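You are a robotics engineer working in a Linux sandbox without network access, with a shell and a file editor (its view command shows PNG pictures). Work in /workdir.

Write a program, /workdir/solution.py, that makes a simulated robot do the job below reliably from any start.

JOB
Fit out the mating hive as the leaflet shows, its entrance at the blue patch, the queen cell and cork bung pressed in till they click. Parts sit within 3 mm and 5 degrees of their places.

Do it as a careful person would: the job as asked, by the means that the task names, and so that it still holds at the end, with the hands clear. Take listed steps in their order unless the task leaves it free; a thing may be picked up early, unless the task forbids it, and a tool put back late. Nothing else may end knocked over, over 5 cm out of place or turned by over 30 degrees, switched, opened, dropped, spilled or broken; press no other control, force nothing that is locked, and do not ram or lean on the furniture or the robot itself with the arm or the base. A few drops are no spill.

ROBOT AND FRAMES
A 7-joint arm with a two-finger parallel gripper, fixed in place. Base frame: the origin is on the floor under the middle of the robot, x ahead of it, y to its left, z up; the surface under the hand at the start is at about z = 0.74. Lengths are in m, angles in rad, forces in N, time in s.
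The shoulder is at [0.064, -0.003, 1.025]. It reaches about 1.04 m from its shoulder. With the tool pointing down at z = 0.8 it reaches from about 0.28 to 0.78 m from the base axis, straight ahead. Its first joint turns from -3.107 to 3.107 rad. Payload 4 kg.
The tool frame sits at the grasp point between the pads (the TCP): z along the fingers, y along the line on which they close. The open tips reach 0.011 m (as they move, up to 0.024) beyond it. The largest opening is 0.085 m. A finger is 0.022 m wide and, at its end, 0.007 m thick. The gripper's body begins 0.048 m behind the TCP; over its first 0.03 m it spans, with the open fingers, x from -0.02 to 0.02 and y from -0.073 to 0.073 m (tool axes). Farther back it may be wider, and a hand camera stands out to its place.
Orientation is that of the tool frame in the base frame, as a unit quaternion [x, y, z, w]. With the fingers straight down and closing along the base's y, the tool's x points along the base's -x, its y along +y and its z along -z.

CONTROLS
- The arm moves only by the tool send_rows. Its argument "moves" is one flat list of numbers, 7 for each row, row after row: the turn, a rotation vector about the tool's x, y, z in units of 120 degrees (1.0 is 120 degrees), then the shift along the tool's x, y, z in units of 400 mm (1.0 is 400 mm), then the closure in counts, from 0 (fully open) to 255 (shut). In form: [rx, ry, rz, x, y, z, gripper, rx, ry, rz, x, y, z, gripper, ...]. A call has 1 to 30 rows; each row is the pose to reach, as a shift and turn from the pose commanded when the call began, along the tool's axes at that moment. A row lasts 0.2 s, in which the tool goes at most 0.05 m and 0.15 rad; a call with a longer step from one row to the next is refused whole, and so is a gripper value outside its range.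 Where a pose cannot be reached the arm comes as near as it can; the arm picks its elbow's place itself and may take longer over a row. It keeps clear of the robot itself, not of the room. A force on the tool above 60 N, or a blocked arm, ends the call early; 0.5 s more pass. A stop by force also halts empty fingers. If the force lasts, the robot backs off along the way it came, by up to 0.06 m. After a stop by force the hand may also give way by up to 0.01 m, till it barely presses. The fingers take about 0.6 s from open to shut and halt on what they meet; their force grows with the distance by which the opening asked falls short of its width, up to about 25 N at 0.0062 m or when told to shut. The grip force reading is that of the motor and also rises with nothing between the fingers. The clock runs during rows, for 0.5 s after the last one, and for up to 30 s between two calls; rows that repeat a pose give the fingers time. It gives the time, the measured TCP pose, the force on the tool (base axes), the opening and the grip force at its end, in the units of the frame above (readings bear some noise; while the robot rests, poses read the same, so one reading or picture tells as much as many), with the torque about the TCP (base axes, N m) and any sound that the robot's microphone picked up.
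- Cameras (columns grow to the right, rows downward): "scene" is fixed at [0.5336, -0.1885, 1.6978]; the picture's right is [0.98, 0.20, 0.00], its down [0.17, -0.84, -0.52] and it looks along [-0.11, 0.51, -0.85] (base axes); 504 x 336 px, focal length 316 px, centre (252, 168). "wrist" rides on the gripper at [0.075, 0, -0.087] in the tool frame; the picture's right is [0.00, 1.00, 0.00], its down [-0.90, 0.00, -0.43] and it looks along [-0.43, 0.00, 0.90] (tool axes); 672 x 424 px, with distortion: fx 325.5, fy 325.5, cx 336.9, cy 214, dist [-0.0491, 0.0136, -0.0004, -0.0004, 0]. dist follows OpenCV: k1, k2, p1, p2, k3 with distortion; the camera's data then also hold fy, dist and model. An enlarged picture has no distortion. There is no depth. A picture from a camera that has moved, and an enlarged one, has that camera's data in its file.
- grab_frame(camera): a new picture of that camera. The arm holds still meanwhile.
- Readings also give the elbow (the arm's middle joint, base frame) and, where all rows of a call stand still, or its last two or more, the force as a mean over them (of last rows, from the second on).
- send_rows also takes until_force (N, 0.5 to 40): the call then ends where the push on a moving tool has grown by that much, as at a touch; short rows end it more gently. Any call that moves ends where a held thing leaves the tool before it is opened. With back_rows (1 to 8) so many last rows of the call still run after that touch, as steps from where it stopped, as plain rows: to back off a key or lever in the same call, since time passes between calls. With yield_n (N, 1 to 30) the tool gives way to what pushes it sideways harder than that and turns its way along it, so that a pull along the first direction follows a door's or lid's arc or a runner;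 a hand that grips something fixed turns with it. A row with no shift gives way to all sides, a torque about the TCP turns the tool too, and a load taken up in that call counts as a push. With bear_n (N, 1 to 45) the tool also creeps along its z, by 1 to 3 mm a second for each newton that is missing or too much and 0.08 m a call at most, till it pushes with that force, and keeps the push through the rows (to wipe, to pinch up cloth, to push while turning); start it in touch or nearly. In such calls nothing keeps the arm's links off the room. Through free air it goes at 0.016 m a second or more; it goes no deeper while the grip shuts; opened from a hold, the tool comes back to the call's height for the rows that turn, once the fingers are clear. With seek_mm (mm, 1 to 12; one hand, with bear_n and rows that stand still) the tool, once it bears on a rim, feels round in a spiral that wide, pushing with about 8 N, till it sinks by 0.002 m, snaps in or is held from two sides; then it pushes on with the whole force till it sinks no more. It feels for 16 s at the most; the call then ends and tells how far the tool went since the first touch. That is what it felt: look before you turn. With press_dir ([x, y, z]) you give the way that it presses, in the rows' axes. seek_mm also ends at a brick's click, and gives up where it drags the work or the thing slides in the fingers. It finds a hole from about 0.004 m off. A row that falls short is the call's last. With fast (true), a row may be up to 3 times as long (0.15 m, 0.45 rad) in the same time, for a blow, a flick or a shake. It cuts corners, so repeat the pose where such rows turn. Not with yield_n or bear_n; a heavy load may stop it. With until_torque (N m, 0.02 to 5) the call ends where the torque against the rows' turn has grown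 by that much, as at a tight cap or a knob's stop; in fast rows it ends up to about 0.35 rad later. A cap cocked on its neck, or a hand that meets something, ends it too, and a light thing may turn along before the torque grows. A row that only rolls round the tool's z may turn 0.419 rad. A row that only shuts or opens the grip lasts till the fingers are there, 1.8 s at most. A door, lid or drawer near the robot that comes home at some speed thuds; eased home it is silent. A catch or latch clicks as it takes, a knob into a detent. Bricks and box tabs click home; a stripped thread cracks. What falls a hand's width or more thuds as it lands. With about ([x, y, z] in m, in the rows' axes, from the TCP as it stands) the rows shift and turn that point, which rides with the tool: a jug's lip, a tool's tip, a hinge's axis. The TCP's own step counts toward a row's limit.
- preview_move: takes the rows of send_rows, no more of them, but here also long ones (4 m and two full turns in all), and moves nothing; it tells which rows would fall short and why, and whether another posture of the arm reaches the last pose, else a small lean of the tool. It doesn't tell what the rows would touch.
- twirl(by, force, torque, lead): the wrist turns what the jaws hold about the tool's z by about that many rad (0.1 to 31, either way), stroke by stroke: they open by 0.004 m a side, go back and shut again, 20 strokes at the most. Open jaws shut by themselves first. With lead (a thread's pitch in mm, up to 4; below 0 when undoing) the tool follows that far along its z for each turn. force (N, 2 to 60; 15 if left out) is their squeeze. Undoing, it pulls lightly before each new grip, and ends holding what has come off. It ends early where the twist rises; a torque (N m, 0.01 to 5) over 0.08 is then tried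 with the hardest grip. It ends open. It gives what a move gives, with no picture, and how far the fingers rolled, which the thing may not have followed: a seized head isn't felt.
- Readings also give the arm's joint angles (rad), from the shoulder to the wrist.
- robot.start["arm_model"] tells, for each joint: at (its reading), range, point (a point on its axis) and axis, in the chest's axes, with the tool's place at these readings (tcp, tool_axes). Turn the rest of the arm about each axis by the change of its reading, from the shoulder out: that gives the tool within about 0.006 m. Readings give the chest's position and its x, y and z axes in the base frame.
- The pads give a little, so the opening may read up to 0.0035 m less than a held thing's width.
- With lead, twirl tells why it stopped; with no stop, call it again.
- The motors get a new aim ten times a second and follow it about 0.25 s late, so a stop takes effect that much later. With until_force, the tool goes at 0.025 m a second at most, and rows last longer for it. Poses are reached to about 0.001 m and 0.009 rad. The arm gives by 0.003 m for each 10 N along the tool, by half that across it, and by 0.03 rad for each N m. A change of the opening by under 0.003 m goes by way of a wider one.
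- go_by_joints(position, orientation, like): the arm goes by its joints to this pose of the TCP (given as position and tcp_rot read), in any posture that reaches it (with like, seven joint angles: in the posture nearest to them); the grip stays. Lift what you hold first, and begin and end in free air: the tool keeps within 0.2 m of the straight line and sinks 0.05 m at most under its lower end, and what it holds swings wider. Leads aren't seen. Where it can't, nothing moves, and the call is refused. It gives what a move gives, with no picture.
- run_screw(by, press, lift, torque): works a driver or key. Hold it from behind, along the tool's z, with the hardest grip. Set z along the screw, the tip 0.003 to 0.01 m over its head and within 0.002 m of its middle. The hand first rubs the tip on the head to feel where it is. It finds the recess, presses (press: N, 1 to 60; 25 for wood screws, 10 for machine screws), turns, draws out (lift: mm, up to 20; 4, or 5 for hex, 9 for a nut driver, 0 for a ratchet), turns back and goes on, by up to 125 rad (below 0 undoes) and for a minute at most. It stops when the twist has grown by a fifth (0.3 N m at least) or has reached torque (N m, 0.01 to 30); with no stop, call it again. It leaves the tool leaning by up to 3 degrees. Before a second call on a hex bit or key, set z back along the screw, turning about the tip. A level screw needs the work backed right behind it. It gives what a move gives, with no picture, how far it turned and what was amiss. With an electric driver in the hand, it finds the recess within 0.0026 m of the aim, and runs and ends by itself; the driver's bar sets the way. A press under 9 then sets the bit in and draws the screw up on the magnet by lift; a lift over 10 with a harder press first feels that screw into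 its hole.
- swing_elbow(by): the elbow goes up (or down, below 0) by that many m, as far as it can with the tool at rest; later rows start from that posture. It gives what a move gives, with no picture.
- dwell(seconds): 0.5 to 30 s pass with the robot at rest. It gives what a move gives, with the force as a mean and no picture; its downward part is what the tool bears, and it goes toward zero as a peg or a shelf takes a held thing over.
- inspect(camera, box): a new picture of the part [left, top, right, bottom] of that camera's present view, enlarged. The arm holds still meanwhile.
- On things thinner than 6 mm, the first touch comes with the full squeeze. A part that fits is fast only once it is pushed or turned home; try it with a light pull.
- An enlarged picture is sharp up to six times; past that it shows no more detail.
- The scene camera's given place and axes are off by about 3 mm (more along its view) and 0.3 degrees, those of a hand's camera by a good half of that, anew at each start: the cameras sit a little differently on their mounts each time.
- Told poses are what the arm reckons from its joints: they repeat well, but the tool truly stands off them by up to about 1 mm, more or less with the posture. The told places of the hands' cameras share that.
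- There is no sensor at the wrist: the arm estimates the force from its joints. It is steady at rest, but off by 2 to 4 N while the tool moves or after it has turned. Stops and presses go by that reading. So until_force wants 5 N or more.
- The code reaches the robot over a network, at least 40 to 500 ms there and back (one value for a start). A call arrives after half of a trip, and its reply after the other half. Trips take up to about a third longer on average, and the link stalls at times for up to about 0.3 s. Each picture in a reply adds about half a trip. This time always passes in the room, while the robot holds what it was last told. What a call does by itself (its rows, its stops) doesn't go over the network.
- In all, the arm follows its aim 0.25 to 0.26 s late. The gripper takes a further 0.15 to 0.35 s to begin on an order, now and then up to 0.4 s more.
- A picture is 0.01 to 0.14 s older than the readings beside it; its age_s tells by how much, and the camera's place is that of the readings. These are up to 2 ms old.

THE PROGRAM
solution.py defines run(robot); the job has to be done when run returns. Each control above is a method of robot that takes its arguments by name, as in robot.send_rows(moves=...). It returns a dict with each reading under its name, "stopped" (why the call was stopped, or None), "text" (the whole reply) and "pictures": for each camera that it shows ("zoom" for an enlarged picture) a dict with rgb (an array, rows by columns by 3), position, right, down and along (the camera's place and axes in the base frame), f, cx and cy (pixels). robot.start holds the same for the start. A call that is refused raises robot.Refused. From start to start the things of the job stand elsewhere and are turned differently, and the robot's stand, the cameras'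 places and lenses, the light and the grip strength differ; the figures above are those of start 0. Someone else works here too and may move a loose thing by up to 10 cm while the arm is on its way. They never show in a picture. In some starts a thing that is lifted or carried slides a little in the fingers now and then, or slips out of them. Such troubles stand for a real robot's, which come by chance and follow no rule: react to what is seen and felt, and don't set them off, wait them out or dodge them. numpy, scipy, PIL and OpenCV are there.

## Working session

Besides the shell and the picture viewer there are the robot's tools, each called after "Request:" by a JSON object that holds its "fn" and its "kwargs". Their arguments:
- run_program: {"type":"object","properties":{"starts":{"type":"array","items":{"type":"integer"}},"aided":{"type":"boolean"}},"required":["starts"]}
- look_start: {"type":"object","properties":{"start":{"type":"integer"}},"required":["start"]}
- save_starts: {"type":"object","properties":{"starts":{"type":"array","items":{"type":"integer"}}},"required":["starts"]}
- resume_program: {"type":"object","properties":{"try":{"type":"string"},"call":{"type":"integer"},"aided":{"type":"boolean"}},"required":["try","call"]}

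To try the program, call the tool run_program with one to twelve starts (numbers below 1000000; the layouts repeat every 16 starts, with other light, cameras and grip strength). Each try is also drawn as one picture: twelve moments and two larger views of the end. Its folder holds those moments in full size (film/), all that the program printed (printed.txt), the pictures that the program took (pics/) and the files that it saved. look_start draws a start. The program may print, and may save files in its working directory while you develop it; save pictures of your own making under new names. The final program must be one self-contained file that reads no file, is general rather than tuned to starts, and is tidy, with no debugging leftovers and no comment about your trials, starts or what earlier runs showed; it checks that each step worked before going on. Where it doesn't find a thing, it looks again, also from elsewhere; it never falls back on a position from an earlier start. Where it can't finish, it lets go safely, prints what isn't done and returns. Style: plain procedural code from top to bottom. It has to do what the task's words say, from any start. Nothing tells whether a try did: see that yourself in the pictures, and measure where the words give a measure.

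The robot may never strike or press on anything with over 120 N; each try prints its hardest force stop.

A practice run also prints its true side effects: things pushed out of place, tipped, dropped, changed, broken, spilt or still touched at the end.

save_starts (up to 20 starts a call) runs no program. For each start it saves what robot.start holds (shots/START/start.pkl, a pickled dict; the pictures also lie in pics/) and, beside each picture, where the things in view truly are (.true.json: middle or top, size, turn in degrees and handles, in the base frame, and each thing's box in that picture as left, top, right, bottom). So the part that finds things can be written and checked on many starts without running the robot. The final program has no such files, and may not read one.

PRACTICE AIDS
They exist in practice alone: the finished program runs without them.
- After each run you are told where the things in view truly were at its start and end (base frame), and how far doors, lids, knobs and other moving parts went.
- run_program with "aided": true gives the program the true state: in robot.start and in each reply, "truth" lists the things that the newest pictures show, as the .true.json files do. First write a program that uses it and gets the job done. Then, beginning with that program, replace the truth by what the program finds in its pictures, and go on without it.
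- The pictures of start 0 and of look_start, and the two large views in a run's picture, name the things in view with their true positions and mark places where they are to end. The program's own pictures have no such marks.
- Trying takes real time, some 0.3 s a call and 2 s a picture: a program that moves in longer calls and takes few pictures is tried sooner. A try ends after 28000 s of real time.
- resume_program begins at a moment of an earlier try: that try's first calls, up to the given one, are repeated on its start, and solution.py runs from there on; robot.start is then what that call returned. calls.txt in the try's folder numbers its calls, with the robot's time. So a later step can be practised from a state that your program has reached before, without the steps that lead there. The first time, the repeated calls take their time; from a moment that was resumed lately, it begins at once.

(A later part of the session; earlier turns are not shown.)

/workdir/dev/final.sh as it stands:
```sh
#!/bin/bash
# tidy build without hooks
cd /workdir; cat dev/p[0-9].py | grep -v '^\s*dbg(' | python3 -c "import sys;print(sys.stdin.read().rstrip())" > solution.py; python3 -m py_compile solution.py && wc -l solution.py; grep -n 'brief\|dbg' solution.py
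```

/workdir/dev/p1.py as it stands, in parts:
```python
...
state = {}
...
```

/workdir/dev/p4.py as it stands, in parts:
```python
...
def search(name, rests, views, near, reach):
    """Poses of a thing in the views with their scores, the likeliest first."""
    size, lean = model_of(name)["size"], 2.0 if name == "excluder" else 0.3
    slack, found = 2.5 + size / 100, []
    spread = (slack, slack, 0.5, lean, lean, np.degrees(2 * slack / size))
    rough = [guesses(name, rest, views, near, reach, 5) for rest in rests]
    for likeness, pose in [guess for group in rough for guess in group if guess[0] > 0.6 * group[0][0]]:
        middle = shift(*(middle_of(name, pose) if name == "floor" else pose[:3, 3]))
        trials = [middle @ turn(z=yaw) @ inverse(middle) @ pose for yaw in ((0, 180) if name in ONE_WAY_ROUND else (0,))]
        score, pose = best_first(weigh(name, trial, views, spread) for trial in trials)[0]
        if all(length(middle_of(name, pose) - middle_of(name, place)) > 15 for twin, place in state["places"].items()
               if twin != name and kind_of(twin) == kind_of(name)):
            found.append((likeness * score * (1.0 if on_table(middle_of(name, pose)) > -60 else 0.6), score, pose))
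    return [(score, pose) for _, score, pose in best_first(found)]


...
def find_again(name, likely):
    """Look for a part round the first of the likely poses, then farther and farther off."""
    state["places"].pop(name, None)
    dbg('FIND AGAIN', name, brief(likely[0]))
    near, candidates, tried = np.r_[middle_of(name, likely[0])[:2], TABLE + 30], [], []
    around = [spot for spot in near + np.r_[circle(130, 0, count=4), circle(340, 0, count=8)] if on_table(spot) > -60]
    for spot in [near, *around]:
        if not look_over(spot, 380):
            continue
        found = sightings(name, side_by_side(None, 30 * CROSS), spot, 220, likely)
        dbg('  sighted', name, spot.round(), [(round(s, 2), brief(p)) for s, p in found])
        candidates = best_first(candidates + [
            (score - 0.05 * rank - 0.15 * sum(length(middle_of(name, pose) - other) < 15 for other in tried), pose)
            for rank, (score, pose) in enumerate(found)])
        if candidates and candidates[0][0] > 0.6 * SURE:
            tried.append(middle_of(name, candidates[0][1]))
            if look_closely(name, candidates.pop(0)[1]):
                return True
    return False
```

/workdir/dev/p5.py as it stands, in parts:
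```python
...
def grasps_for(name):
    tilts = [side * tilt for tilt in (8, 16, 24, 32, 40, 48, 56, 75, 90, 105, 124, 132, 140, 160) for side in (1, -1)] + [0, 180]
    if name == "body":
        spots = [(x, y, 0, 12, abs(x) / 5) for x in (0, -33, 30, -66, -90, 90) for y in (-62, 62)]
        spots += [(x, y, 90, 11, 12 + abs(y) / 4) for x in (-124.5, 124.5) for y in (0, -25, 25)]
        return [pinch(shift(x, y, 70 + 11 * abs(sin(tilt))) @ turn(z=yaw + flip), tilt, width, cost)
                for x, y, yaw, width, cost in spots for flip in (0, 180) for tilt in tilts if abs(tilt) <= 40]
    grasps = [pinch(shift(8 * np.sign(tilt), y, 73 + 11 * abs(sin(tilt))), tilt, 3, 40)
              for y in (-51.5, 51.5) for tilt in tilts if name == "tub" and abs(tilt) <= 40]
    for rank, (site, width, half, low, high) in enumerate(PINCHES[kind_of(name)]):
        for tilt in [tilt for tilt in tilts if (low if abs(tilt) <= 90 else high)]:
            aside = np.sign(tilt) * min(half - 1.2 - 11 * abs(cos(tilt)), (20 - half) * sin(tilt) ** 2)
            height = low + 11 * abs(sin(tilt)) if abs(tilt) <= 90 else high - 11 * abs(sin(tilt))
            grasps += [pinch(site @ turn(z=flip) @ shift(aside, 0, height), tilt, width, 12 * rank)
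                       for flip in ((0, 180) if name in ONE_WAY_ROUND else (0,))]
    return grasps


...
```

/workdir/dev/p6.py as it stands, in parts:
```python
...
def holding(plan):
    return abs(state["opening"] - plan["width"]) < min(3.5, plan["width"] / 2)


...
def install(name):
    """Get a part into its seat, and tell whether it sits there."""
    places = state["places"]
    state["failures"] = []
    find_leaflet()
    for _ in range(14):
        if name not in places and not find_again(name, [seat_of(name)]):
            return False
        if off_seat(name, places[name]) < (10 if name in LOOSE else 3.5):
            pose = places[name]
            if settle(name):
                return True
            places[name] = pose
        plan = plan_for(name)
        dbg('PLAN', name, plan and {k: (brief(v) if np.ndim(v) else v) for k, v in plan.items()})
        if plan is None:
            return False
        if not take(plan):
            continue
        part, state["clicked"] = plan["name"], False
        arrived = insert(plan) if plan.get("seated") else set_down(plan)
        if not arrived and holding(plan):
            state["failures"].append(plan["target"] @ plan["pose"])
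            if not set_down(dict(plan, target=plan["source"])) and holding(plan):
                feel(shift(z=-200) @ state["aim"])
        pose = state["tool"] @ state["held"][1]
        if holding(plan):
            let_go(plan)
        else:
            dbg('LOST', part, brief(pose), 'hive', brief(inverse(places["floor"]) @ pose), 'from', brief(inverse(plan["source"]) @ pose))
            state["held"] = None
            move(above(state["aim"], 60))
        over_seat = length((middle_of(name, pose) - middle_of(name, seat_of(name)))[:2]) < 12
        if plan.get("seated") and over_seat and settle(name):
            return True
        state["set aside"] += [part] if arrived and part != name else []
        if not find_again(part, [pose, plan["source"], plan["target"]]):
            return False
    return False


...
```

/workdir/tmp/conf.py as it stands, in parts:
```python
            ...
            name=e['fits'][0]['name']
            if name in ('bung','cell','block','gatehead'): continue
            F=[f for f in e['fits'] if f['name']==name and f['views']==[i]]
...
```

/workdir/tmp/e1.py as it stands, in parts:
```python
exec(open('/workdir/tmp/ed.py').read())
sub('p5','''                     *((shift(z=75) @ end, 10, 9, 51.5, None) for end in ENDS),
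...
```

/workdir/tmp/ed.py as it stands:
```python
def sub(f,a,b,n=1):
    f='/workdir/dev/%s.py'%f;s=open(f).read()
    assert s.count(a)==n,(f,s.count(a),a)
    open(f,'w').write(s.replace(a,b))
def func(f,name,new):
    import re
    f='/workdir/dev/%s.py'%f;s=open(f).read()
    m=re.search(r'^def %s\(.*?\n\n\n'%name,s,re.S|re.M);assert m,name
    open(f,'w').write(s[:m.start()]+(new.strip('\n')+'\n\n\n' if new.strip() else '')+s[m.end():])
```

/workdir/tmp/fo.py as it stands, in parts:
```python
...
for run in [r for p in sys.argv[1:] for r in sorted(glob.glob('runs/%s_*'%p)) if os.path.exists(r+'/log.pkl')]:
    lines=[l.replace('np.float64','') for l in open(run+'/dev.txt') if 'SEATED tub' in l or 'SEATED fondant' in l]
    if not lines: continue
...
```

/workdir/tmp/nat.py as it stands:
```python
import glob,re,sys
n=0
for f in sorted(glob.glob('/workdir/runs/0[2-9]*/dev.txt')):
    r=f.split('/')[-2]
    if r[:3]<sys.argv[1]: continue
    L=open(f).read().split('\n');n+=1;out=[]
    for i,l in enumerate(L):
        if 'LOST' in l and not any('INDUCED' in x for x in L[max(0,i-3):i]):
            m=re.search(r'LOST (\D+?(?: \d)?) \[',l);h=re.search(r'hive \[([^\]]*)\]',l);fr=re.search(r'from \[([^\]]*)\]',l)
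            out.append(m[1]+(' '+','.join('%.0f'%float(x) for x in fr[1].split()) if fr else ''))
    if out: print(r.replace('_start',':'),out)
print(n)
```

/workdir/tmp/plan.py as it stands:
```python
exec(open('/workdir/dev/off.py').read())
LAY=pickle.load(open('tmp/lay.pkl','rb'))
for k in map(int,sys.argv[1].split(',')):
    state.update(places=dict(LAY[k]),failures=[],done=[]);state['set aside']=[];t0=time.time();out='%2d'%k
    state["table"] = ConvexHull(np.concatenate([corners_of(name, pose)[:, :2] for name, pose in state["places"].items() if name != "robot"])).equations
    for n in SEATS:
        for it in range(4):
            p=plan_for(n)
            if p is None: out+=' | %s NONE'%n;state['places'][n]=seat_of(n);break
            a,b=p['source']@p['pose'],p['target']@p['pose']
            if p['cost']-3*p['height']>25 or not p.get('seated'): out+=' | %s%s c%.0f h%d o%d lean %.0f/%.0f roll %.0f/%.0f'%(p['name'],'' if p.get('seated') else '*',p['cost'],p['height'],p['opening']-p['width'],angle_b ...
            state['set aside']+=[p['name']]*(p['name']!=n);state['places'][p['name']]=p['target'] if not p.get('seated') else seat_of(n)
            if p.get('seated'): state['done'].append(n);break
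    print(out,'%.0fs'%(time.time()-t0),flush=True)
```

```bash
cd /workdir; export OMP_NUM_THREADS=1 OPENBLAS_NUM_THREADS=1; cat > tmp/e.py <<'EOF'
exec(open('/workdir/tmp/ed.py').read())
sub('p4','''    spread = (slack, slack, 0.5, lean, lean,''','''    spread = (slack, slack, 4 if name == "floor" else 0.5, lean, lean,''')
sub('p6','''    places = state["places"]
    state["failures"] = []
''','''    places, jams = state["places"], 0
    state["failures"] = []
''')
sub('p6','''        if not arrived and holding(plan):
''','''        if not arrived and holding(plan):
            jams += 1
''')
sub('p6','''        if not find_again(part, [pose''','''        if jams > 3 or not find_again(part, [pose''')
EOF
python3 tmp/e.py; python3 tmp/nat.py 045 | grep ^045; for r in runs/045_*; do [ $r = runs/045_start209 ] && continue; echo "$r: $(grep -o 'PLAN [a-z]*\( [0-9]\)\?\|LOST\|FIND AGAIN\|felt round\|UNWIND\|worked\|REFUSED' $r/dev.txt | sed 's/PLAN //; s/frame /f/; s/FIND AGAIN/FIND/' | tr '\n' ' ')"; done; sed -i 's/\/4))/\/3-20))/' tmp/conf.py; sed -i "s/if name in ('bung','cell','block','gatehead'): continue/if name not in ('floor','gatehead','combs'): continue/; s/20+model_of(name)\['size'\]\/3-20/max(20,model_of(name)['size']\/3)/" tmp/conf.py; timeout 500 python3 tmp/conf.py 045 044 029 > tmp/o1.txt & timeout 500 python3 tmp/conf.py 039 040 041 > tmp/o2.txt; wait; cat tmp/o1.txt tmp/o2.txt
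```

```text
045:202 ['frame 5 1,-0,26']
045:204 ['frame 5 -317,-1,141']
045:205 ['frame 3 -229,-32,140', 'frame 3 8,145,405']
045:207 ['fondant -14,13,150', 'frame 4 -224,2,140']
045:210 ['frame 1 -125,1,140', 'frame 1 -70,-23,147', 'cell -160,187,-225', 'roof 0,-1,34']
runs/045_start200: grille body gate excluder tub fondant f1 f2 f3 f4 f5 crown cell FIND cell bung roof 
runs/045_start201: grille body gate excluder tub fondant worked f1 f2 f3 f4 f5 crown cell bung roof 
runs/045_start202: grille body gate FIND gate excluder tub fondant f1 f2 f3 f4 f5 LOST FIND f5 crown cell bung roof 
runs/045_start203: grille body gate excluder tub fondant f1 f2 f3 f4 f5 worked crown cell bung roof 
runs/045_start204: grille body gate excluder tub fondant f1 f2 f3 f4 f5 LOST FIND f5 FIND f5 crown cell bung roof 
runs/045_start205: grille body gate excluder tub FIND tub fondant f1 f2 f3 LOST FIND f3 FIND f3 LOST FIND f3 FIND f3 f4 f5 crown cell bung roof 
runs/045_start206: grille body gate FIND gate excluder tub fondant f1 f2 f3 f4 f5 crown cell bung roof 
runs/045_start207: grille body gate excluder tub fondant LOST FIND fondant FIND fondant worked f1 f2 f3 f4 LOST FIND f4 FIND f4 f5 crown cell FIND cell bung roof 
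runs/045_start208: grille body gate excluder tub fondant f1 f2 f3 f4 f5 crown cell bung roof 
runs/045_start210: grille FIND grille UNWIND body gate excluder tub fondant worked f1 LOST FIND f1 FIND f1 FIND f1 LOST FIND f1 f2 f3 f4 f5 crown cell FIND cell LOST FIND UNWIND cell bung roof LOST FIND roof 
runs/045_start211: grille body FIND body gate excluder tub fondant f1 f2 f3 f4 f5 crown cell cell cell FIND cell FIND cell bung roof 
045_start209 1 floor [(0.59, 3.2), (0.88, 25.3)]
93 looks 93
112 looks 108
```

```bash
cd /workdir; awk '/PLAN cell/{p=1} /PLAN bung/{p=0} p' runs/045_start211/dev.txt | grep -v "steady\| base \|elbow\|lifted" | sed "s/np.float64//g; s/'//g" | cut -c1-200 | head -30; echo; awk '/PLAN gate/{p=1} /PLAN excl/{p=0} p' runs/045_start206/dev.txt | grep -v "steady\| base \|elbow\|lifted" | sed "s/np.float64//g; s/'//g" | cut -c1-170 | head -12
```

```text
[609 985s p105] PLAN cell {pose: [16.2 -0.   0.2] [  84.5    -0.   -158.93], width: 14, cost: (85.21901770937976), name: cell, source: [235.5 577.8 778.1] [ 125.53 -128.99    0.02], target: [525.9 164
[615 1021s p106]   wide roof 0.77 0.2
[615 1021s p106]   wide cell 0.4 0.1
[619 1026s p107]  seen cell [-0.1  0.1 -0.1] [-0.05  0.03 -0.  ] 0.77 joints [ 51.  50. -14. 125.  23. -47.   9.]
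[622 1031s p107]  down None [ 0.1 -0.1 -0.3] [-0.32 -0.04  0.17] [-1.3  1.2  2.5]
[623 1032s p107]  shut 10.1 21.9 [ 0.  -0.5 -0.4] [-0.39  0.03  0.13] [-0.3  1.   3.4]
[625 1036s p107] PLAN cell {pose: [14.9 -0.  -1.6] [  73.21   -0.   -164.44], width: 14, cost: (87.90926599107902), name: cell, source: [235.5 577.9 778.2] [ 113.78 -139.4    -0.  ], target: [451.3 20
[629 1059s p108]   wide roof 0.79 0.2
[629 1059s p108]   wide cell 0.37 3.7
[633 1065s p109]  seen cell [-3.4  1.5 -0.2] [-0.01  0.01 -0.04] 0.78 joints [ 67.  44.  -4. 123.   9. -35.   1.]
[636 1069s p109]  down None [ 0.1 -0.1  0.1] [-0.19  0.3   0.11] [ 0.8 -2.6 -0.1]
[637 1070s p109]  shut 10.1 21.9 [ 0.7  0.  -0.4] [-0.08  0.41  0.08] [ 0.5 -1.6  2.1]
[639 1073s p109] PLAN cell {pose: [-0.  -0.  -1.5] [  0.   0. 180.], width: 14, cost: (25.20010960003388), name: cell, source: [234.7 581.5 778.4] [162.05 -78.2   -0.05], target: [522.6 145.8 778. ] [
[643 1110s p110]   wide cell 0.39 1.7
[643 1110s p110]   wide bung 0.8 0.6
[647 1116s p111]  seen cell [-1.2 -2.   0.1] [-0.    0.04 -0.  ] 0.75 joints [ 63.  54. -21.  67.  19.  62.  43.]
[650 1120s p111]  down None [-0.4  0.1  0.2] [-0.23  0.24  0.18] [-0.4 -1.3 -1. ]
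[651 1122s p111]  shut 13.700000000000001 22.0 [-0.4  0.1  0.4] [-0.23  0.24  0.28] [-0.9 -1.4 -1.4]
[657 1135s p112]  in hand cell [ 0.   0.  -0.1] [-0.08 -0.11 -0.  ] 0.69 5
[659 1139s p112]  set down [ 0.7 -0.1 -0.1] [ 0.23 -0.1   0.19] [ 0.  -0.2  0.6]
[663 1145s p112] FIND AGAIN cell [523.2 146.2 778.1] [  30.94 -177.18   -0.33]
[679 1161s p117]   sighted cell [523. 146. 770.] [((0.29), [533.4 153.6 750.8] [ -3.26 -50.02  75.96]), ((0.27), [523.  132.  751.1] [-45.08 -17.72 -40.59]), ((0.27), [518.9 159.1 752. ] [ 46.62 -17.2
[708 1206s p126]   closely cell 9 [((0.67), [522.6 146.2 778.1] [152.67  95.34  -0.07]), ((0.32), [528.2 149.9 775.3] [169.29   0.54 -20.97]), ((0.33), [520.3 141.6 728.9] [  -9.74  -13.01 -158.72])]
[708 1206s p126] PLAN cell {pose: [14.5 -0.  12.4] [  73.21   -0.   -164.44], width: 24, cost: (55.62941503110788), name: cell, source: [522.6 146.2 778.1] [   6.23 -179.86    0.05], target: [380.1 27
[713 1244s p127]   wide cell 0.43 0.2
[717 1249s p128]  seen cell [-0.   0.2 -0.2] [-0.    0.01 -0.  ] 0.79 joints [ 41.  43.  14. 143. -17. -49. -14.]
[720 1254s p128]  down None [-0.3 -0.2  0.2] [-0.17 -0.01  0.14] [ 0.6  0.3 -2.1]
[721 1256s p128]  shut 23.900000000000002 22.0 [-0.4 -0.2  0.1] [-0.02 -0.    0.09] [ 1.3  0.1 -2.2]
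[726 1265s p129]  in hand cell [-0.5  0.1 -0.1] [ 0.07  0.01 -0.03] 0.78 5
[728 1269s p129]  set down [ 0.1 -1.  -0.2] [ 0.09 -0.04  0.  ] [0.7 0.4 0.8]

[148 284s p30] PLAN gate {pose: [-0.  0. 89.] [127.28 127.28   0.  ], width: 36, cost: (0.13252848061536351), name: fondant, source: [347.8 -15.8 740. ] [  0.     0.   -8
[153 307s p31]   wide tub 0.6 1.1
[153 307s p31]   wide fondant 0.89 0.3
[153 307s p31]   wide bung 0.53 1.4
[153 307s p31]   wide cell 0.54 1.0
[158 314s p32]  seen fondant [-0.  -0.   0.4] [-0.14  0.01 -0.03] 0.83 joints [ 21.  17.  31. 132. -16.  34.  25.]
[161 318s p32]  down None [0.2 0.3 0.8] [0.22 0.15 0.18] [0.5 1.1 0.3]
[162 320s p32]  shut 35.9 19.7 [ 0.2 -0.   0.6] [-0.13  0.14  0.07] [-1.6  1.3  0.3]
[167 332s p33]  in hand fondant [ 0.1 -0.3  0.4] [-0.04 -0.05  0.07] 0.42 33
[169 338s p33]  set down [ 0.5 -0.3 -0.3] [ 0.06 -0.01  0.13] [-1.  -0.3 -1.4]
[173 344s p33] FIND AGAIN fondant [631.8 330.6 740.3] [  0.02   0.05 -60.13]
[190 363s p38]   sighted fondant [632. 331. 770.] [((0.95), [631.9 330.5 740. ] [ -0.13  -0.12 -60.12]), ((0.76), [625.7 322.3 743. ] [  1.31  10.16 119.67]), ((0.74), [6
```

```bash
cd /workdir; export OMP_NUM_THREADS=1 OPENBLAS_NUM_THREADS=1; grep -h "PLAN.*'width': 14" runs/0[234]*/dev.txt | sed "s/np.float64//g; s/'//g" | cut -c1-110; cat > tmp/e.py <<'EOF'
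exec(open('/workdir/tmp/ed.py').read())
sub('p5','''for tilt in [tilt for tilt in tilts if (low if abs(tilt) <= 90 else high)]:''','''for tilt in [tilt for tilt in tilts if abs(tilt) <= 90 or high] if low else [180]:''')
EOF
python3 tmp/e.py; (timeout 400 python3 tmp/plan.py 1,2 > tmp/o1.txt & timeout 400 python3 tmp/plan.py 3,8 > tmp/o2.txt; wait); cat tmp/o1.txt tmp/o2.txt | cut -c1-700
```

```text
[578 938s p102] PLAN cell {pose: [16.2 -0.   0.2] [  84.5    -0.   -158.93], width: 14, cost: (86.233161776097
[686 1159s p121] PLAN cell {pose: [16.2 -0.   0.2] [  84.5    -0.   -158.93], width: 14, cost: (86.93842246208
[701 1212s p123] PLAN cell {pose: [-0.  -0.  -1.5] [  0.   0. 180.], width: 14, cost: (25.181661712310387), na
[729 1250s p118] PLAN cell {pose: [16.2 -0.   0.2] [  84.5    -0.   -158.93], width: 14, cost: (87.54350061470
[744 1306s p120] PLAN cell {pose: [14.9 -0.  -1.6] [  73.21   -0.   -164.44], width: 14, cost: (88.17479417649
[758 1354s p122] PLAN cell {pose: [-0.  -0.  -1.5] [  0.   0. 180.], width: 14, cost: (25.329031999517326), na
[609 985s p105] PLAN cell {pose: [16.2 -0.   0.2] [  84.5    -0.   -158.93], width: 14, cost: (85.219017709379
[625 1036s p107] PLAN cell {pose: [14.9 -0.  -1.6] [  73.21   -0.   -164.44], width: 14, cost: (87.90926599107
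[639 1073s p109] PLAN cell {pose: [-0.  -0.  -1.5] [  0.   0. 180.], width: 14, cost: (25.20010960003388), nam
 1 | cell* c60 h0 o9 lean 48/42 roll -86/-86 | cell c56 h0 o14 lean 34/56 roll -82/3 73s
 2 | gate c28 h0 o14 lean 16/16 roll -11/170 | cell* c67 h0 o5 lean 48/42 roll 97/81 | cell c57 h0 o14 lean 34/56 roll 77/31 41s
 3 | bung* c14 h0 o14 lean 8/8 roll -4/0 | cell* c25 h0 o14 lean 0/0 roll 49/2 | cell* c56 h0 o14 lean 48/42 roll 13/-62 | cell c56 h0 o14 lean 42/48 roll 114/-1 80s
 8 | gate c30 h0 o14 lean 16/16 roll 1/178 | cell* c57 h0 o14 lean 40/50 roll -7/91 | cell c56 h0 o14 lean 42/48 roll 87/-3 39s
```

```bash
cd /workdir; dev/final.sh; python3 tmp/lint.py; cp solution.py bak/final_b.py; mkdir -p bak/c046; cp dev/p[0-9].py bak/c046/
```

```text
1956 solution.py
fit shadows {'move'}
solve_mount shadows {'sightings'}
plan_of shadows {'order'}
longest [129, 129, 129, 130, 130, 133, 134, 134]
```

Request:
{"fn": "run_program", "kwargs": {"starts": [212,213,214,215,216,217,218,219,220,221,222,223], "aided": false}}

```text
start 212: the program ran to its end; ended at 1939 s after 988 calls; force stops 0; side effects: none; picture: runs/046_start212/film.png
truly, at the start (base frame, m): hive body middle [0.332, 0.832, 0.79], turned -27.0 degrees; floor grille middle [0.232, 0.414, 0.748], turned -55.0 degrees; feeder tub middle [0.435, 0.191, 0.786], turned -49.0 degrees; comb frame middle [0.615, 0.311, 0.788], turned -45.0 degrees; fondant block middle [0.381, 0.243, 0.78], turned -47.0 degrees; comb frame middle [0.644, 0.283, 0.788], turned -45.0 degrees; comb frame middle [0.672, 0.254, 0.788], turned -45.0 degrees; comb frame middle [0.7, 0.226, 0.788], turned -45.0 degrees; entrance gate middle [0.304, 0.297, 0.771], turned -45.0 degrees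; comb frame middle [0.728, 0.198, 0.788], turned -45.0 degrees; crown board middle [0.593, 0.066, 0.753], turned -45.0 degrees; hive roof middle [0.111, 0.606, 0.769], turned -48.0 degrees; queen excluder middle [0.762, 0.164, 0.796], turned -45.0 degrees; queen cell middle [0.33, 0.416, 0.759], turned -45.0 degrees; cork bung middle [0.374, 0.338, 0.75], turned -4.0 degrees; leaflet middle [0.669, 0.565, 0.873], turned -51.0 degrees
truly, at the end (base frame, m): hive body middle [0.474, 0.446, 0.82], turned -45.0 degrees; entrance gate middle [0.402, 0.424, 0.796], turned -46.0 degrees; hive roof middle [0.477, 0.45, 0.891], turned -45.0 degrees; leaflet middle [0.669, 0.565, 0.873], turned -51.0 degrees
The hive is fitted out.

start 213: the program ran to its end; ended at 989 s after 625 calls; force stops 0; side effects: none; picture: runs/046_start213/film.png
truly, at the start (base frame, m): hive body middle [0.604, 0.423, 0.79], turned 9.0 degrees; floor grille middle [0.282, 0.144, 0.748], turned -95.0 degrees; feeder tub middle [0.335, -0.135, 0.786], turned -99.0 degrees; comb frame middle [0.505, -0.165, 0.788], turned -90.0 degrees; fondant block middle [0.339, -0.032, 0.78], turned -76.0 degrees; comb frame middle [0.505, -0.205, 0.788], turned -90.0 degrees; comb frame middle [0.505, -0.245, 0.788], turned -90.0 degrees; comb frame middle [0.505, -0.285, 0.788], turned -90.0 degrees; entrance gate middle [0.275, 0.045, 0.771], turned -90.0 degrees; comb frame middle [0.505, -0.325, 0.788], turned -90.0 degrees; crown board middle [0.332, -0.335, 0.753], turned -81.0 degrees; hive roof middle [0.321, 0.369, 0.769], turned 83.0 degrees; queen excluder middle [0.505, -0.372, 0.796], turned -90.0 degrees; queen cell middle [0.36, 0.145, 0.762], turned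 0.0 degrees; cork bung middle [0.358, 0.047, 0.75], turned -69.0 degrees; leaflet middle [0.759, 0.052, 0.873], turned -98.0 degrees
truly, at the end (base frame, m): hive body middle [0.501, 0.031, 0.82], turned -90.0 degrees; entrance gate middle [0.434, 0.066, 0.796], turned 90.0 degrees; hive roof middle [0.506, 0.032, 0.891], turned 90.0 degrees; leaflet middle [0.759, 0.052, 0.873], turned -98.0 degrees
The hive is fitted out.

start 214: the program ran to its end; ended at 1073 s after 642 calls; force stops 0; side effects: none; picture: runs/046_start214/film.png
truly, at the start (base frame, m): hive body middle [0.218, 0.747, 0.79], turned -42.0 degrees; floor grille middle [0.156, 0.445, 0.748], turned 49.0 degrees; feeder tub middle [0.368, 0.283, 0.786], turned -45.0 degrees; comb frame middle [0.545, 0.382, 0.788], turned -45.0 degrees; fondant block middle [0.334, 0.345, 0.78], turned -53.0 degrees; comb frame middle [0.573, 0.353, 0.788], turned -45.0 degrees; comb frame middle [0.601, 0.325, 0.788], turned -45.0 degrees; comb frame middle [0.629, 0.297, 0.788], turned -45.0 degrees; entrance gate middle [0.233, 0.368, 0.771], turned -45.0 degrees; comb frame middle [0.658, 0.269, 0.788], turned -45.0 degrees; crown board middle [0.52, 0.165, 0.753], turned -51.0 degrees; hive roof middle [0.044, 0.652, 0.769], turned -47.0 degrees; queen excluder middle [0.691, 0.235, 0.796], turned -45.0 degrees; queen cell middle [0.223, 0.498, 0.762], turned 45.0 degrees; cork bung middle [0.317, 0.425, 0.75], turned -33.0 degrees
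truly, at the end (base frame, m): hive body middle [0.402, 0.516, 0.82], turned -45.0 degrees; entrance gate middle [0.331, 0.495, 0.796], turned -45.0 degrees; hive roof middle [0.405, 0.52, 0.891], turned -45.0 degrees; leaflet middle [0.555, 0.701, 0.873], turned -43.0 degrees
The hive is fitted out.

start 215: the program ran to its end; ended at 1896 s after 1178 calls; force stops 0; side effects: none; picture: runs/046_start215/film.png
truly, at the start (base frame, m): hive body middle [0.24, 0.836, 0.79], turned -115.0 degrees; floor grille middle [0.169, 0.387, 0.748], turned -29.0 degrees; feeder tub middle [0.359, 0.21, 0.786], turned -54.0 degrees; comb frame middle [0.544, 0.311, 0.788], turned -45.0 degrees; fondant block middle [0.309, 0.269, 0.78], turned -46.0 degrees; comb frame middle [0.573, 0.283, 0.788], turned -45.0 degrees; comb frame middle [0.601, 0.255, 0.788], turned -45.0 degrees; comb frame middle [0.629, 0.226, 0.788], turned -45.0 degrees; entrance gate middle [0.233, 0.297, 0.771], turned -45.0 degrees; comb frame middle [0.658, 0.198, 0.788], turned -45.0 degrees; crown board middle [0.527, 0.091, 0.753], turned -44.0 degrees; hive roof middle [0.046, 0.62, 0.769], turned -49.0 degrees; queen excluder middle [0.691, 0.165, 0.796], turned -45.0 degrees; queen cell middle [0.209, 0.462, 0.759], turned -158.0 degrees; cork bung middle [0.304, 0.34, 0.75], turned 46.0 degrees
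truly, at the end (base frame, m): hive body middle [0.402, 0.446, 0.82], turned -45.0 degrees; hive roof middle [0.405, 0.45, 0.891], turned -45.0 degrees; leaflet middle [0.62, 0.643, 0.873], turned -33.0 degrees
The hive is fitted out.

start 216: the program ran to its end; ended at 1492 s after 778 calls; force stops 0; side effects: none; picture: runs/046_start216/film.png
truly, at the start (base frame, m): hive body middle [0.594, 0.338, 0.79], turned 87.0 degrees; floor grille middle [0.332, 0.094, 0.748], turned -88.0 degrees; feeder tub middle [0.379, -0.195, 0.786], turned -101.0 degrees; comb frame middle [0.555, -0.215, 0.788], turned -90.0 degrees; fondant block middle [0.393, -0.089, 0.78], turned -91.0 degrees; comb frame middle [0.555, -0.255, 0.788], turned -90.0 degrees; comb frame middle [0.555, -0.295, 0.788], turned -90.0 degrees; comb frame middle [0.555, -0.335, 0.788], turned -90.0 degrees; entrance gate middle [0.325, -0.005, 0.771], turned -90.0 degrees; comb frame middle [0.555, -0.375, 0.788], turned -90.0 degrees; crown board middle [0.382, -0.388, 0.753], turned -93.0 degrees; hive roof middle [0.376, 0.313, 0.769], turned -92.0 degrees; queen excluder middle [0.555, -0.422, 0.796], turned -90.0 degrees; queen cell middle [0.481, 0.191, 0.759], turned -173.0 degrees; cork bung middle [0.421, -0.015, 0.75], turned 41.0 degrees; leaflet middle [0.836, -0.021, 0.873], turned -85.0 degrees
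truly, at the end (base frame, m): hive body middle [0.55, -0.019, 0.82], turned -90.0 degrees; entrance gate middle [0.484, 0.015, 0.796], turned 90.0 degrees; hive roof middle [0.555, -0.019, 0.891], turned 90.0 degrees; leaflet middle [0.836, -0.021, 0.873], turned -85.0 degrees
The hive is fitted out.

start 217: the program ran to its end; ended at 961 s after 638 calls; force stops 0; side effects: none; picture: runs/046_start217/film.png
truly, at the start (base frame, m): hive body middle [0.299, 0.761, 0.79], turned -60.0 degrees; floor grille middle [0.28, 0.339, 0.748], turned -45.0 degrees; feeder tub middle [0.482, 0.188, 0.786], turned -51.0 degrees; comb frame middle [0.651, 0.276, 0.788], turned -45.0 degrees; fondant block middle [0.419, 0.229, 0.78], turned -37.0 degrees; comb frame middle [0.679, 0.247, 0.788], turned -45.0 degrees; comb frame middle [0.707, 0.219, 0.788], turned -45.0 degrees; comb frame middle [0.735, 0.191, 0.788], turned -45.0 degrees; entrance gate middle [0.339, 0.262, 0.771], turned -45.0 degrees; comb frame middle [0.764, 0.162, 0.788], turned -45.0 degrees; crown board middle [0.616, 0.055, 0.753], turned -50.0 degrees; hive roof middle [0.096, 0.665, 0.769], turned -44.0 degrees; queen excluder middle [0.797, 0.129, 0.796], turned -45.0 degrees; queen cell middle [0.267, 0.534, 0.759], turned -103.0 degrees; cork bung middle [0.346, 0.518, 0.75], turned -115.0 degrees
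truly, at the end (base frame, m): hive body middle [0.509, 0.411, 0.82], turned -45.0 degrees; entrance gate middle [0.437, 0.389, 0.796], turned -45.0 degrees; hive roof middle [0.512, 0.414, 0.891], turned 135.0 degrees; leaflet middle [0.722, 0.491, 0.873], turned -49.0 degrees
The hive is fitted out.

start 218: the program ran to its end; ended at 1361 s after 844 calls; force stops 0; side effects: none; picture: runs/046_start218/film.png
truly, at the start (base frame, m): hive body middle [0.596, 0.391, 0.79], turned 86.0 degrees; floor grille middle [0.343, 0.141, 0.748], turned -101.0 degrees; feeder tub middle [0.354, -0.195, 0.786], turned -117.0 degrees; comb frame middle [0.555, -0.215, 0.788], turned -90.0 degrees; fondant block middle [0.387, -0.072, 0.78], turned -136.0 degrees; comb frame middle [0.555, -0.255, 0.788], turned -90.0 degrees; comb frame middle [0.555, -0.295, 0.788], turned -90.0 degrees; comb frame middle [0.555, -0.335, 0.788], turned -90.0 degrees; entrance gate middle [0.325, -0.005, 0.771], turned -90.0 degrees; comb frame middle [0.555, -0.375, 0.788], turned -90.0 degrees; crown board middle [0.374, -0.446, 0.753], turned -97.0 degrees; hive roof middle [0.379, 0.372, 0.769], turned 89.0 degrees; queen excluder middle [0.555, -0.422, 0.796], turned -90.0 degrees; queen cell middle [0.45, 0.133, 0.759], turned -10.0 degrees; cork bung middle [0.405, 0.023, 0.75], turned 4.0 degrees
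truly, at the end (base frame, m): hive body middle [0.55, -0.019, 0.82], turned -90.0 degrees; hive roof middle [0.555, -0.019, 0.891], turned -90.0 degrees; leaflet middle [0.843, 0.029, 0.873], turned -81.0 degrees
The hive is fitted out.

start 219: the program ran to its end; ended at 1262 s after 701 calls; force stops 0; side effects: none; picture: runs/046_start219/film.png
truly, at the start (base frame, m): hive body middle [0.193, 0.729, 0.79], turned -49.0 degrees; floor grille middle [0.15, 0.386, 0.748], turned -41.0 degrees; feeder tub middle [0.638, 0.379, 0.786], turned -137.0 degrees; comb frame middle [0.545, 0.311, 0.788], turned -45.0 degrees; fondant block middle [0.346, 0.224, 0.78], turned -46.0 degrees; comb frame middle [0.573, 0.283, 0.788], turned -45.0 degrees; comb frame middle [0.601, 0.254, 0.788], turned -45.0 degrees; comb frame middle [0.629, 0.226, 0.788], turned -45.0 degrees; entrance gate middle [0.233, 0.297, 0.771], turned -45.0 degrees; comb frame middle [0.658, 0.198, 0.788], turned -45.0 degrees; crown board middle [0.523, 0.083, 0.753], turned -41.0 degrees; hive roof middle [0.039, 0.602, 0.769], turned -53.0 degrees; queen excluder middle [0.691, 0.164, 0.796], turned -45.0 degrees; queen cell middle [0.223, 0.428, 0.762], turned 45.0 degrees; cork bung middle [0.316, 0.313, 0.75], turned 133.0 degrees
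truly, at the end (base frame, m): hive body middle [0.403, 0.447, 0.82], turned -45.0 degrees; entrance gate middle [0.331, 0.424, 0.796], turned -45.0 degrees; hive roof middle [0.407, 0.451, 0.891], turned -45.0 degrees; leaflet middle [0.615, 0.641, 0.873], turned -53.0 degrees
The hive is fitted out.

start 220: the program ran to its end; ended at 1377 s after 719 calls; force stops 0; side effects: none; picture: runs/046_start220/film.png
truly, at the start (base frame, m): hive body middle [0.214, 0.802, 0.79], turned -122.0 degrees; floor grille middle [0.129, 0.407, 0.748], turned -52.0 degrees; feeder tub middle [0.361, 0.251, 0.786], turned -58.0 degrees; comb frame middle [0.509, 0.346, 0.788], turned -45.0 degrees; fondant block middle [0.29, 0.32, 0.78], turned 160.0 degrees; comb frame middle [0.537, 0.318, 0.788], turned -45.0 degrees; comb frame middle [0.566, 0.29, 0.788], turned -45.0 degrees; comb frame middle [0.594, 0.262, 0.788], turned -45.0 degrees; comb frame middle [0.622, 0.233, 0.788], turned -45.0 degrees; crown board middle [0.515, 0.112, 0.753], turned -40.0 degrees; hive roof middle [0.028, 0.627, 0.769], turned -49.0 degrees; queen excluder middle [0.656, 0.2, 0.796], turned -45.0 degrees; cork bung middle [0.269, 0.398, 0.75], turned 52.0 degrees; leaflet middle [0.55, 0.641, 0.873], turned -34.0 degrees
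truly, at the end (base frame, m): hive body middle [0.368, 0.48, 0.82], turned -45.0 degrees; entrance gate middle [0.296, 0.458, 0.796], turned -44.0 degrees; hive roof middle [0.371, 0.485, 0.891], turned -45.0 degrees; leaflet middle [0.55, 0.641, 0.873], turned -34.0 degrees
The hive is fitted out.

start 221: the program ran to its end; ended at 1220 s after 800 calls; force stops 0; side effects: none; picture: runs/046_start221/film.png
truly, at the start (base frame, m): hive body middle [0.293, 0.667, 0.79], turned -61.0 degrees; floor grille middle [0.277, 0.323, 0.748], turned -46.0 degrees; feeder tub middle [0.478, 0.183, 0.786], turned -49.0 degrees; comb frame middle [0.651, 0.276, 0.788], turned -45.0 degrees; fondant block middle [0.416, 0.229, 0.78], turned 145.0 degrees; comb frame middle [0.679, 0.247, 0.788], turned -45.0 degrees; comb frame middle [0.707, 0.219, 0.788], turned -45.0 degrees; comb frame middle [0.735, 0.191, 0.788], turned -45.0 degrees; entrance gate middle [0.339, 0.262, 0.771], turned -45.0 degrees; comb frame middle [0.764, 0.162, 0.788], turned -45.0 degrees; crown board middle [0.616, 0.052, 0.753], turned -42.0 degrees; hive roof middle [0.152, 0.52, 0.769], turned -45.0 degrees; queen excluder middle [0.797, 0.129, 0.796], turned -45.0 degrees; queen cell middle [0.329, 0.392, 0.762], turned 45.0 degrees; cork bung middle [0.391, 0.3, 0.75], turned -128.0 degrees
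truly, at the end (base frame, m): hive body middle [0.509, 0.411, 0.82], turned -45.0 degrees; entrance gate middle [0.438, 0.388, 0.796], turned -45.0 degrees; hive roof middle [0.513, 0.414, 0.891], turned 135.0 degrees; leaflet middle [0.762, 0.56, 0.873], turned -55.0 degrees
The hive is fitted out.

start 222: the program ran to its end; ended at 1788 s after 999 calls; force stops 0; side effects: none; picture: runs/046_start222/film.png
truly, at the start (base frame, m): hive body middle [0.593, 0.346, 0.79], turned -93.0 degrees; floor grille middle [0.343, 0.144, 0.748], turned -93.0 degrees; feeder tub middle [0.371, -0.128, 0.786], turned -83.0 degrees; comb frame middle [0.555, -0.165, 0.788], turned -90.0 degrees; fondant block middle [0.348, -0.016, 0.78], turned -87.0 degrees; comb frame middle [0.555, -0.205, 0.788], turned -90.0 degrees; comb frame middle [0.555, -0.245, 0.788], turned -90.0 degrees; comb frame middle [0.555, -0.285, 0.788], turned -90.0 degrees; entrance gate middle [0.325, 0.045, 0.771], turned -90.0 degrees; comb frame middle [0.555, -0.325, 0.788], turned -90.0 degrees; crown board middle [0.384, -0.358, 0.753], turned -89.0 degrees; hive roof middle [0.39, 0.36, 0.769], turned -93.0 degrees; queen excluder middle [0.555, -0.372, 0.796], turned -90.0 degrees; queen cell middle [0.41, 0.145, 0.762], turned 0.0 degrees; cork bung middle [0.42, 0.082, 0.75], turned 19.0 degrees; leaflet middle [0.837, -0.043, 0.873], turned -77.0 degrees
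truly, at the end (base frame, m): hive body middle [0.55, 0.031, 0.82], turned -90.0 degrees; entrance gate middle [0.484, 0.065, 0.796], turned 90.0 degrees; hive roof middle [0.556, 0.031, 0.891], turned -90.0 degrees; leaflet middle [0.837, -0.043, 0.873], turned -77.0 degrees
The hive is fitted out.

start 223: the program ran to its end; ended at 1551 s after 833 calls; force stops 0; side effects: none; picture: runs/046_start223/film.png
truly, at the start (base frame, m): hive body middle [0.171, 0.718, 0.79], turned -59.0 degrees; floor grille middle [0.174, 0.375, 0.748], turned -45.0 degrees; feeder tub middle [0.426, 0.127, 0.786], turned 133.0 degrees; comb frame middle [0.545, 0.311, 0.788], turned -45.0 degrees; fondant block middle [0.358, 0.248, 0.78], turned -87.0 degrees; comb frame middle [0.573, 0.283, 0.788], turned -45.0 degrees; comb frame middle [0.601, 0.254, 0.788], turned -45.0 degrees; comb frame middle [0.629, 0.226, 0.788], turned -45.0 degrees; entrance gate middle [0.233, 0.297, 0.771], turned -45.0 degrees; comb frame middle [0.658, 0.198, 0.788], turned -45.0 degrees; crown board middle [0.61, -0.018, 0.753], turned 141.0 degrees; hive roof middle [0.048, 0.547, 0.769], turned -45.0 degrees; queen excluder middle [0.691, 0.164, 0.796], turned -45.0 degrees; cork bung middle [0.298, 0.347, 0.75], turned 12.0 degrees
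truly, at the end (base frame, m): hive body middle [0.404, 0.446, 0.82], turned -45.0 degrees; hive roof middle [0.407, 0.449, 0.891], turned -45.0 degrees; leaflet middle [0.685, 0.545, 0.873], turned -65.0 degrees
The hive is fitted out.
```

```bash
cd /workdir; cmp solution.py bak/final_b.py && echo same; ls runs | grep 046; for s in $(seq 212 223); do d=runs/046_start$s; echo "== $s calls: $(wc -l < $d/calls.txt) snap: $(grep -c -i 'snap' $d/calls.txt) left: $(grep -c -i 'left the tool' $d/calls.txt) thud: $(grep -c -i thud $d/calls.txt)"; cat $d/printed.txt | head -20; done
```

```text
same
039_start5046
046_start212
046_start213
046_start214
046_start215
046_start216
046_start217
046_start218
046_start219
046_start220
046_start221
046_start222
046_start223
== 212 calls: 988 snap: 0 left: 0 thud: 0
The hive is fitted out.
== 213 calls: 625 snap: 0 left: 0 thud: 0
The hive is fitted out.
== 214 calls: 642 snap: 0 left: 0 thud: 0
The hive is fitted out.
== 215 calls: 1178 snap: 0 left: 0 thud: 0
The hive is fitted out.
== 216 calls: 778 snap: 0 left: 0 thud: 0
The hive is fitted out.
== 217 calls: 638 snap: 0 left: 0 thud: 0
The hive is fitted out.
== 218 calls: 844 snap: 0 left: 0 thud: 0
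The hive is fitted out.
== 219 calls: 701 snap: 0 left: 0 thud: 0
The hive is fitted out.
== 220 calls: 719 snap: 0 left: 0 thud: 0
The hive is fitted out.
== 221 calls: 800 snap: 0 left: 0 thud: 0
The hive is fitted out.
== 222 calls: 999 snap: 0 left: 0 thud: 0
The hive is fitted out.
== 223 calls: 833 snap: 0 left: 0 thud: 0
The hive is fitted out.
```

```bash
cd /workdir; ls runs/046_start212 runs/046_start212/film; ls runs/046_start212/pics | wc -l; head -30 runs/046_start212/calls.txt | cut -c1-260
```

```text
runs/046_start212:
calls.txt
film
film.png
pics
printed.txt
solution.py

runs/046_start212/film:
00_0s.png
01_52s.png
02_106s.png
03_193s.png
04_327s.png
05_572s.png
06_847s.png
07_975s.png
08_1121s.png
09_1392s.png
10_1661s.png
11_1939s.png
428
1 1.7 s send_rows
2 9.4 s go_by_joints
3 11.7 s send_rows
4 13.0 s dwell
5 13.3 s inspect
6 16.7 s send_rows
7 18.9 s send_rows
8 20.2 s dwell
9 20.6 s inspect
10 22.9 s dwell
11 23.3 s inspect
12 24.8 s dwell
13 25.1 s inspect
14 28.2 s send_rows
15 29.5 s dwell
16 29.9 s inspect
17 33.1 s send_rows
18 34.4 s dwell
19 34.8 s inspect
20 37.9 s send_rows
21 39.3 s send_rows
22 40.7 s dwell
23 41.0 s inspect
24 45.5 s send_rows
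25 46.8 s dwell
26 47.1 s inspect
27 50.8 s send_rows
28 52.4 s send_rows
29 53.8 s dwell
30 54.1 s inspect
```

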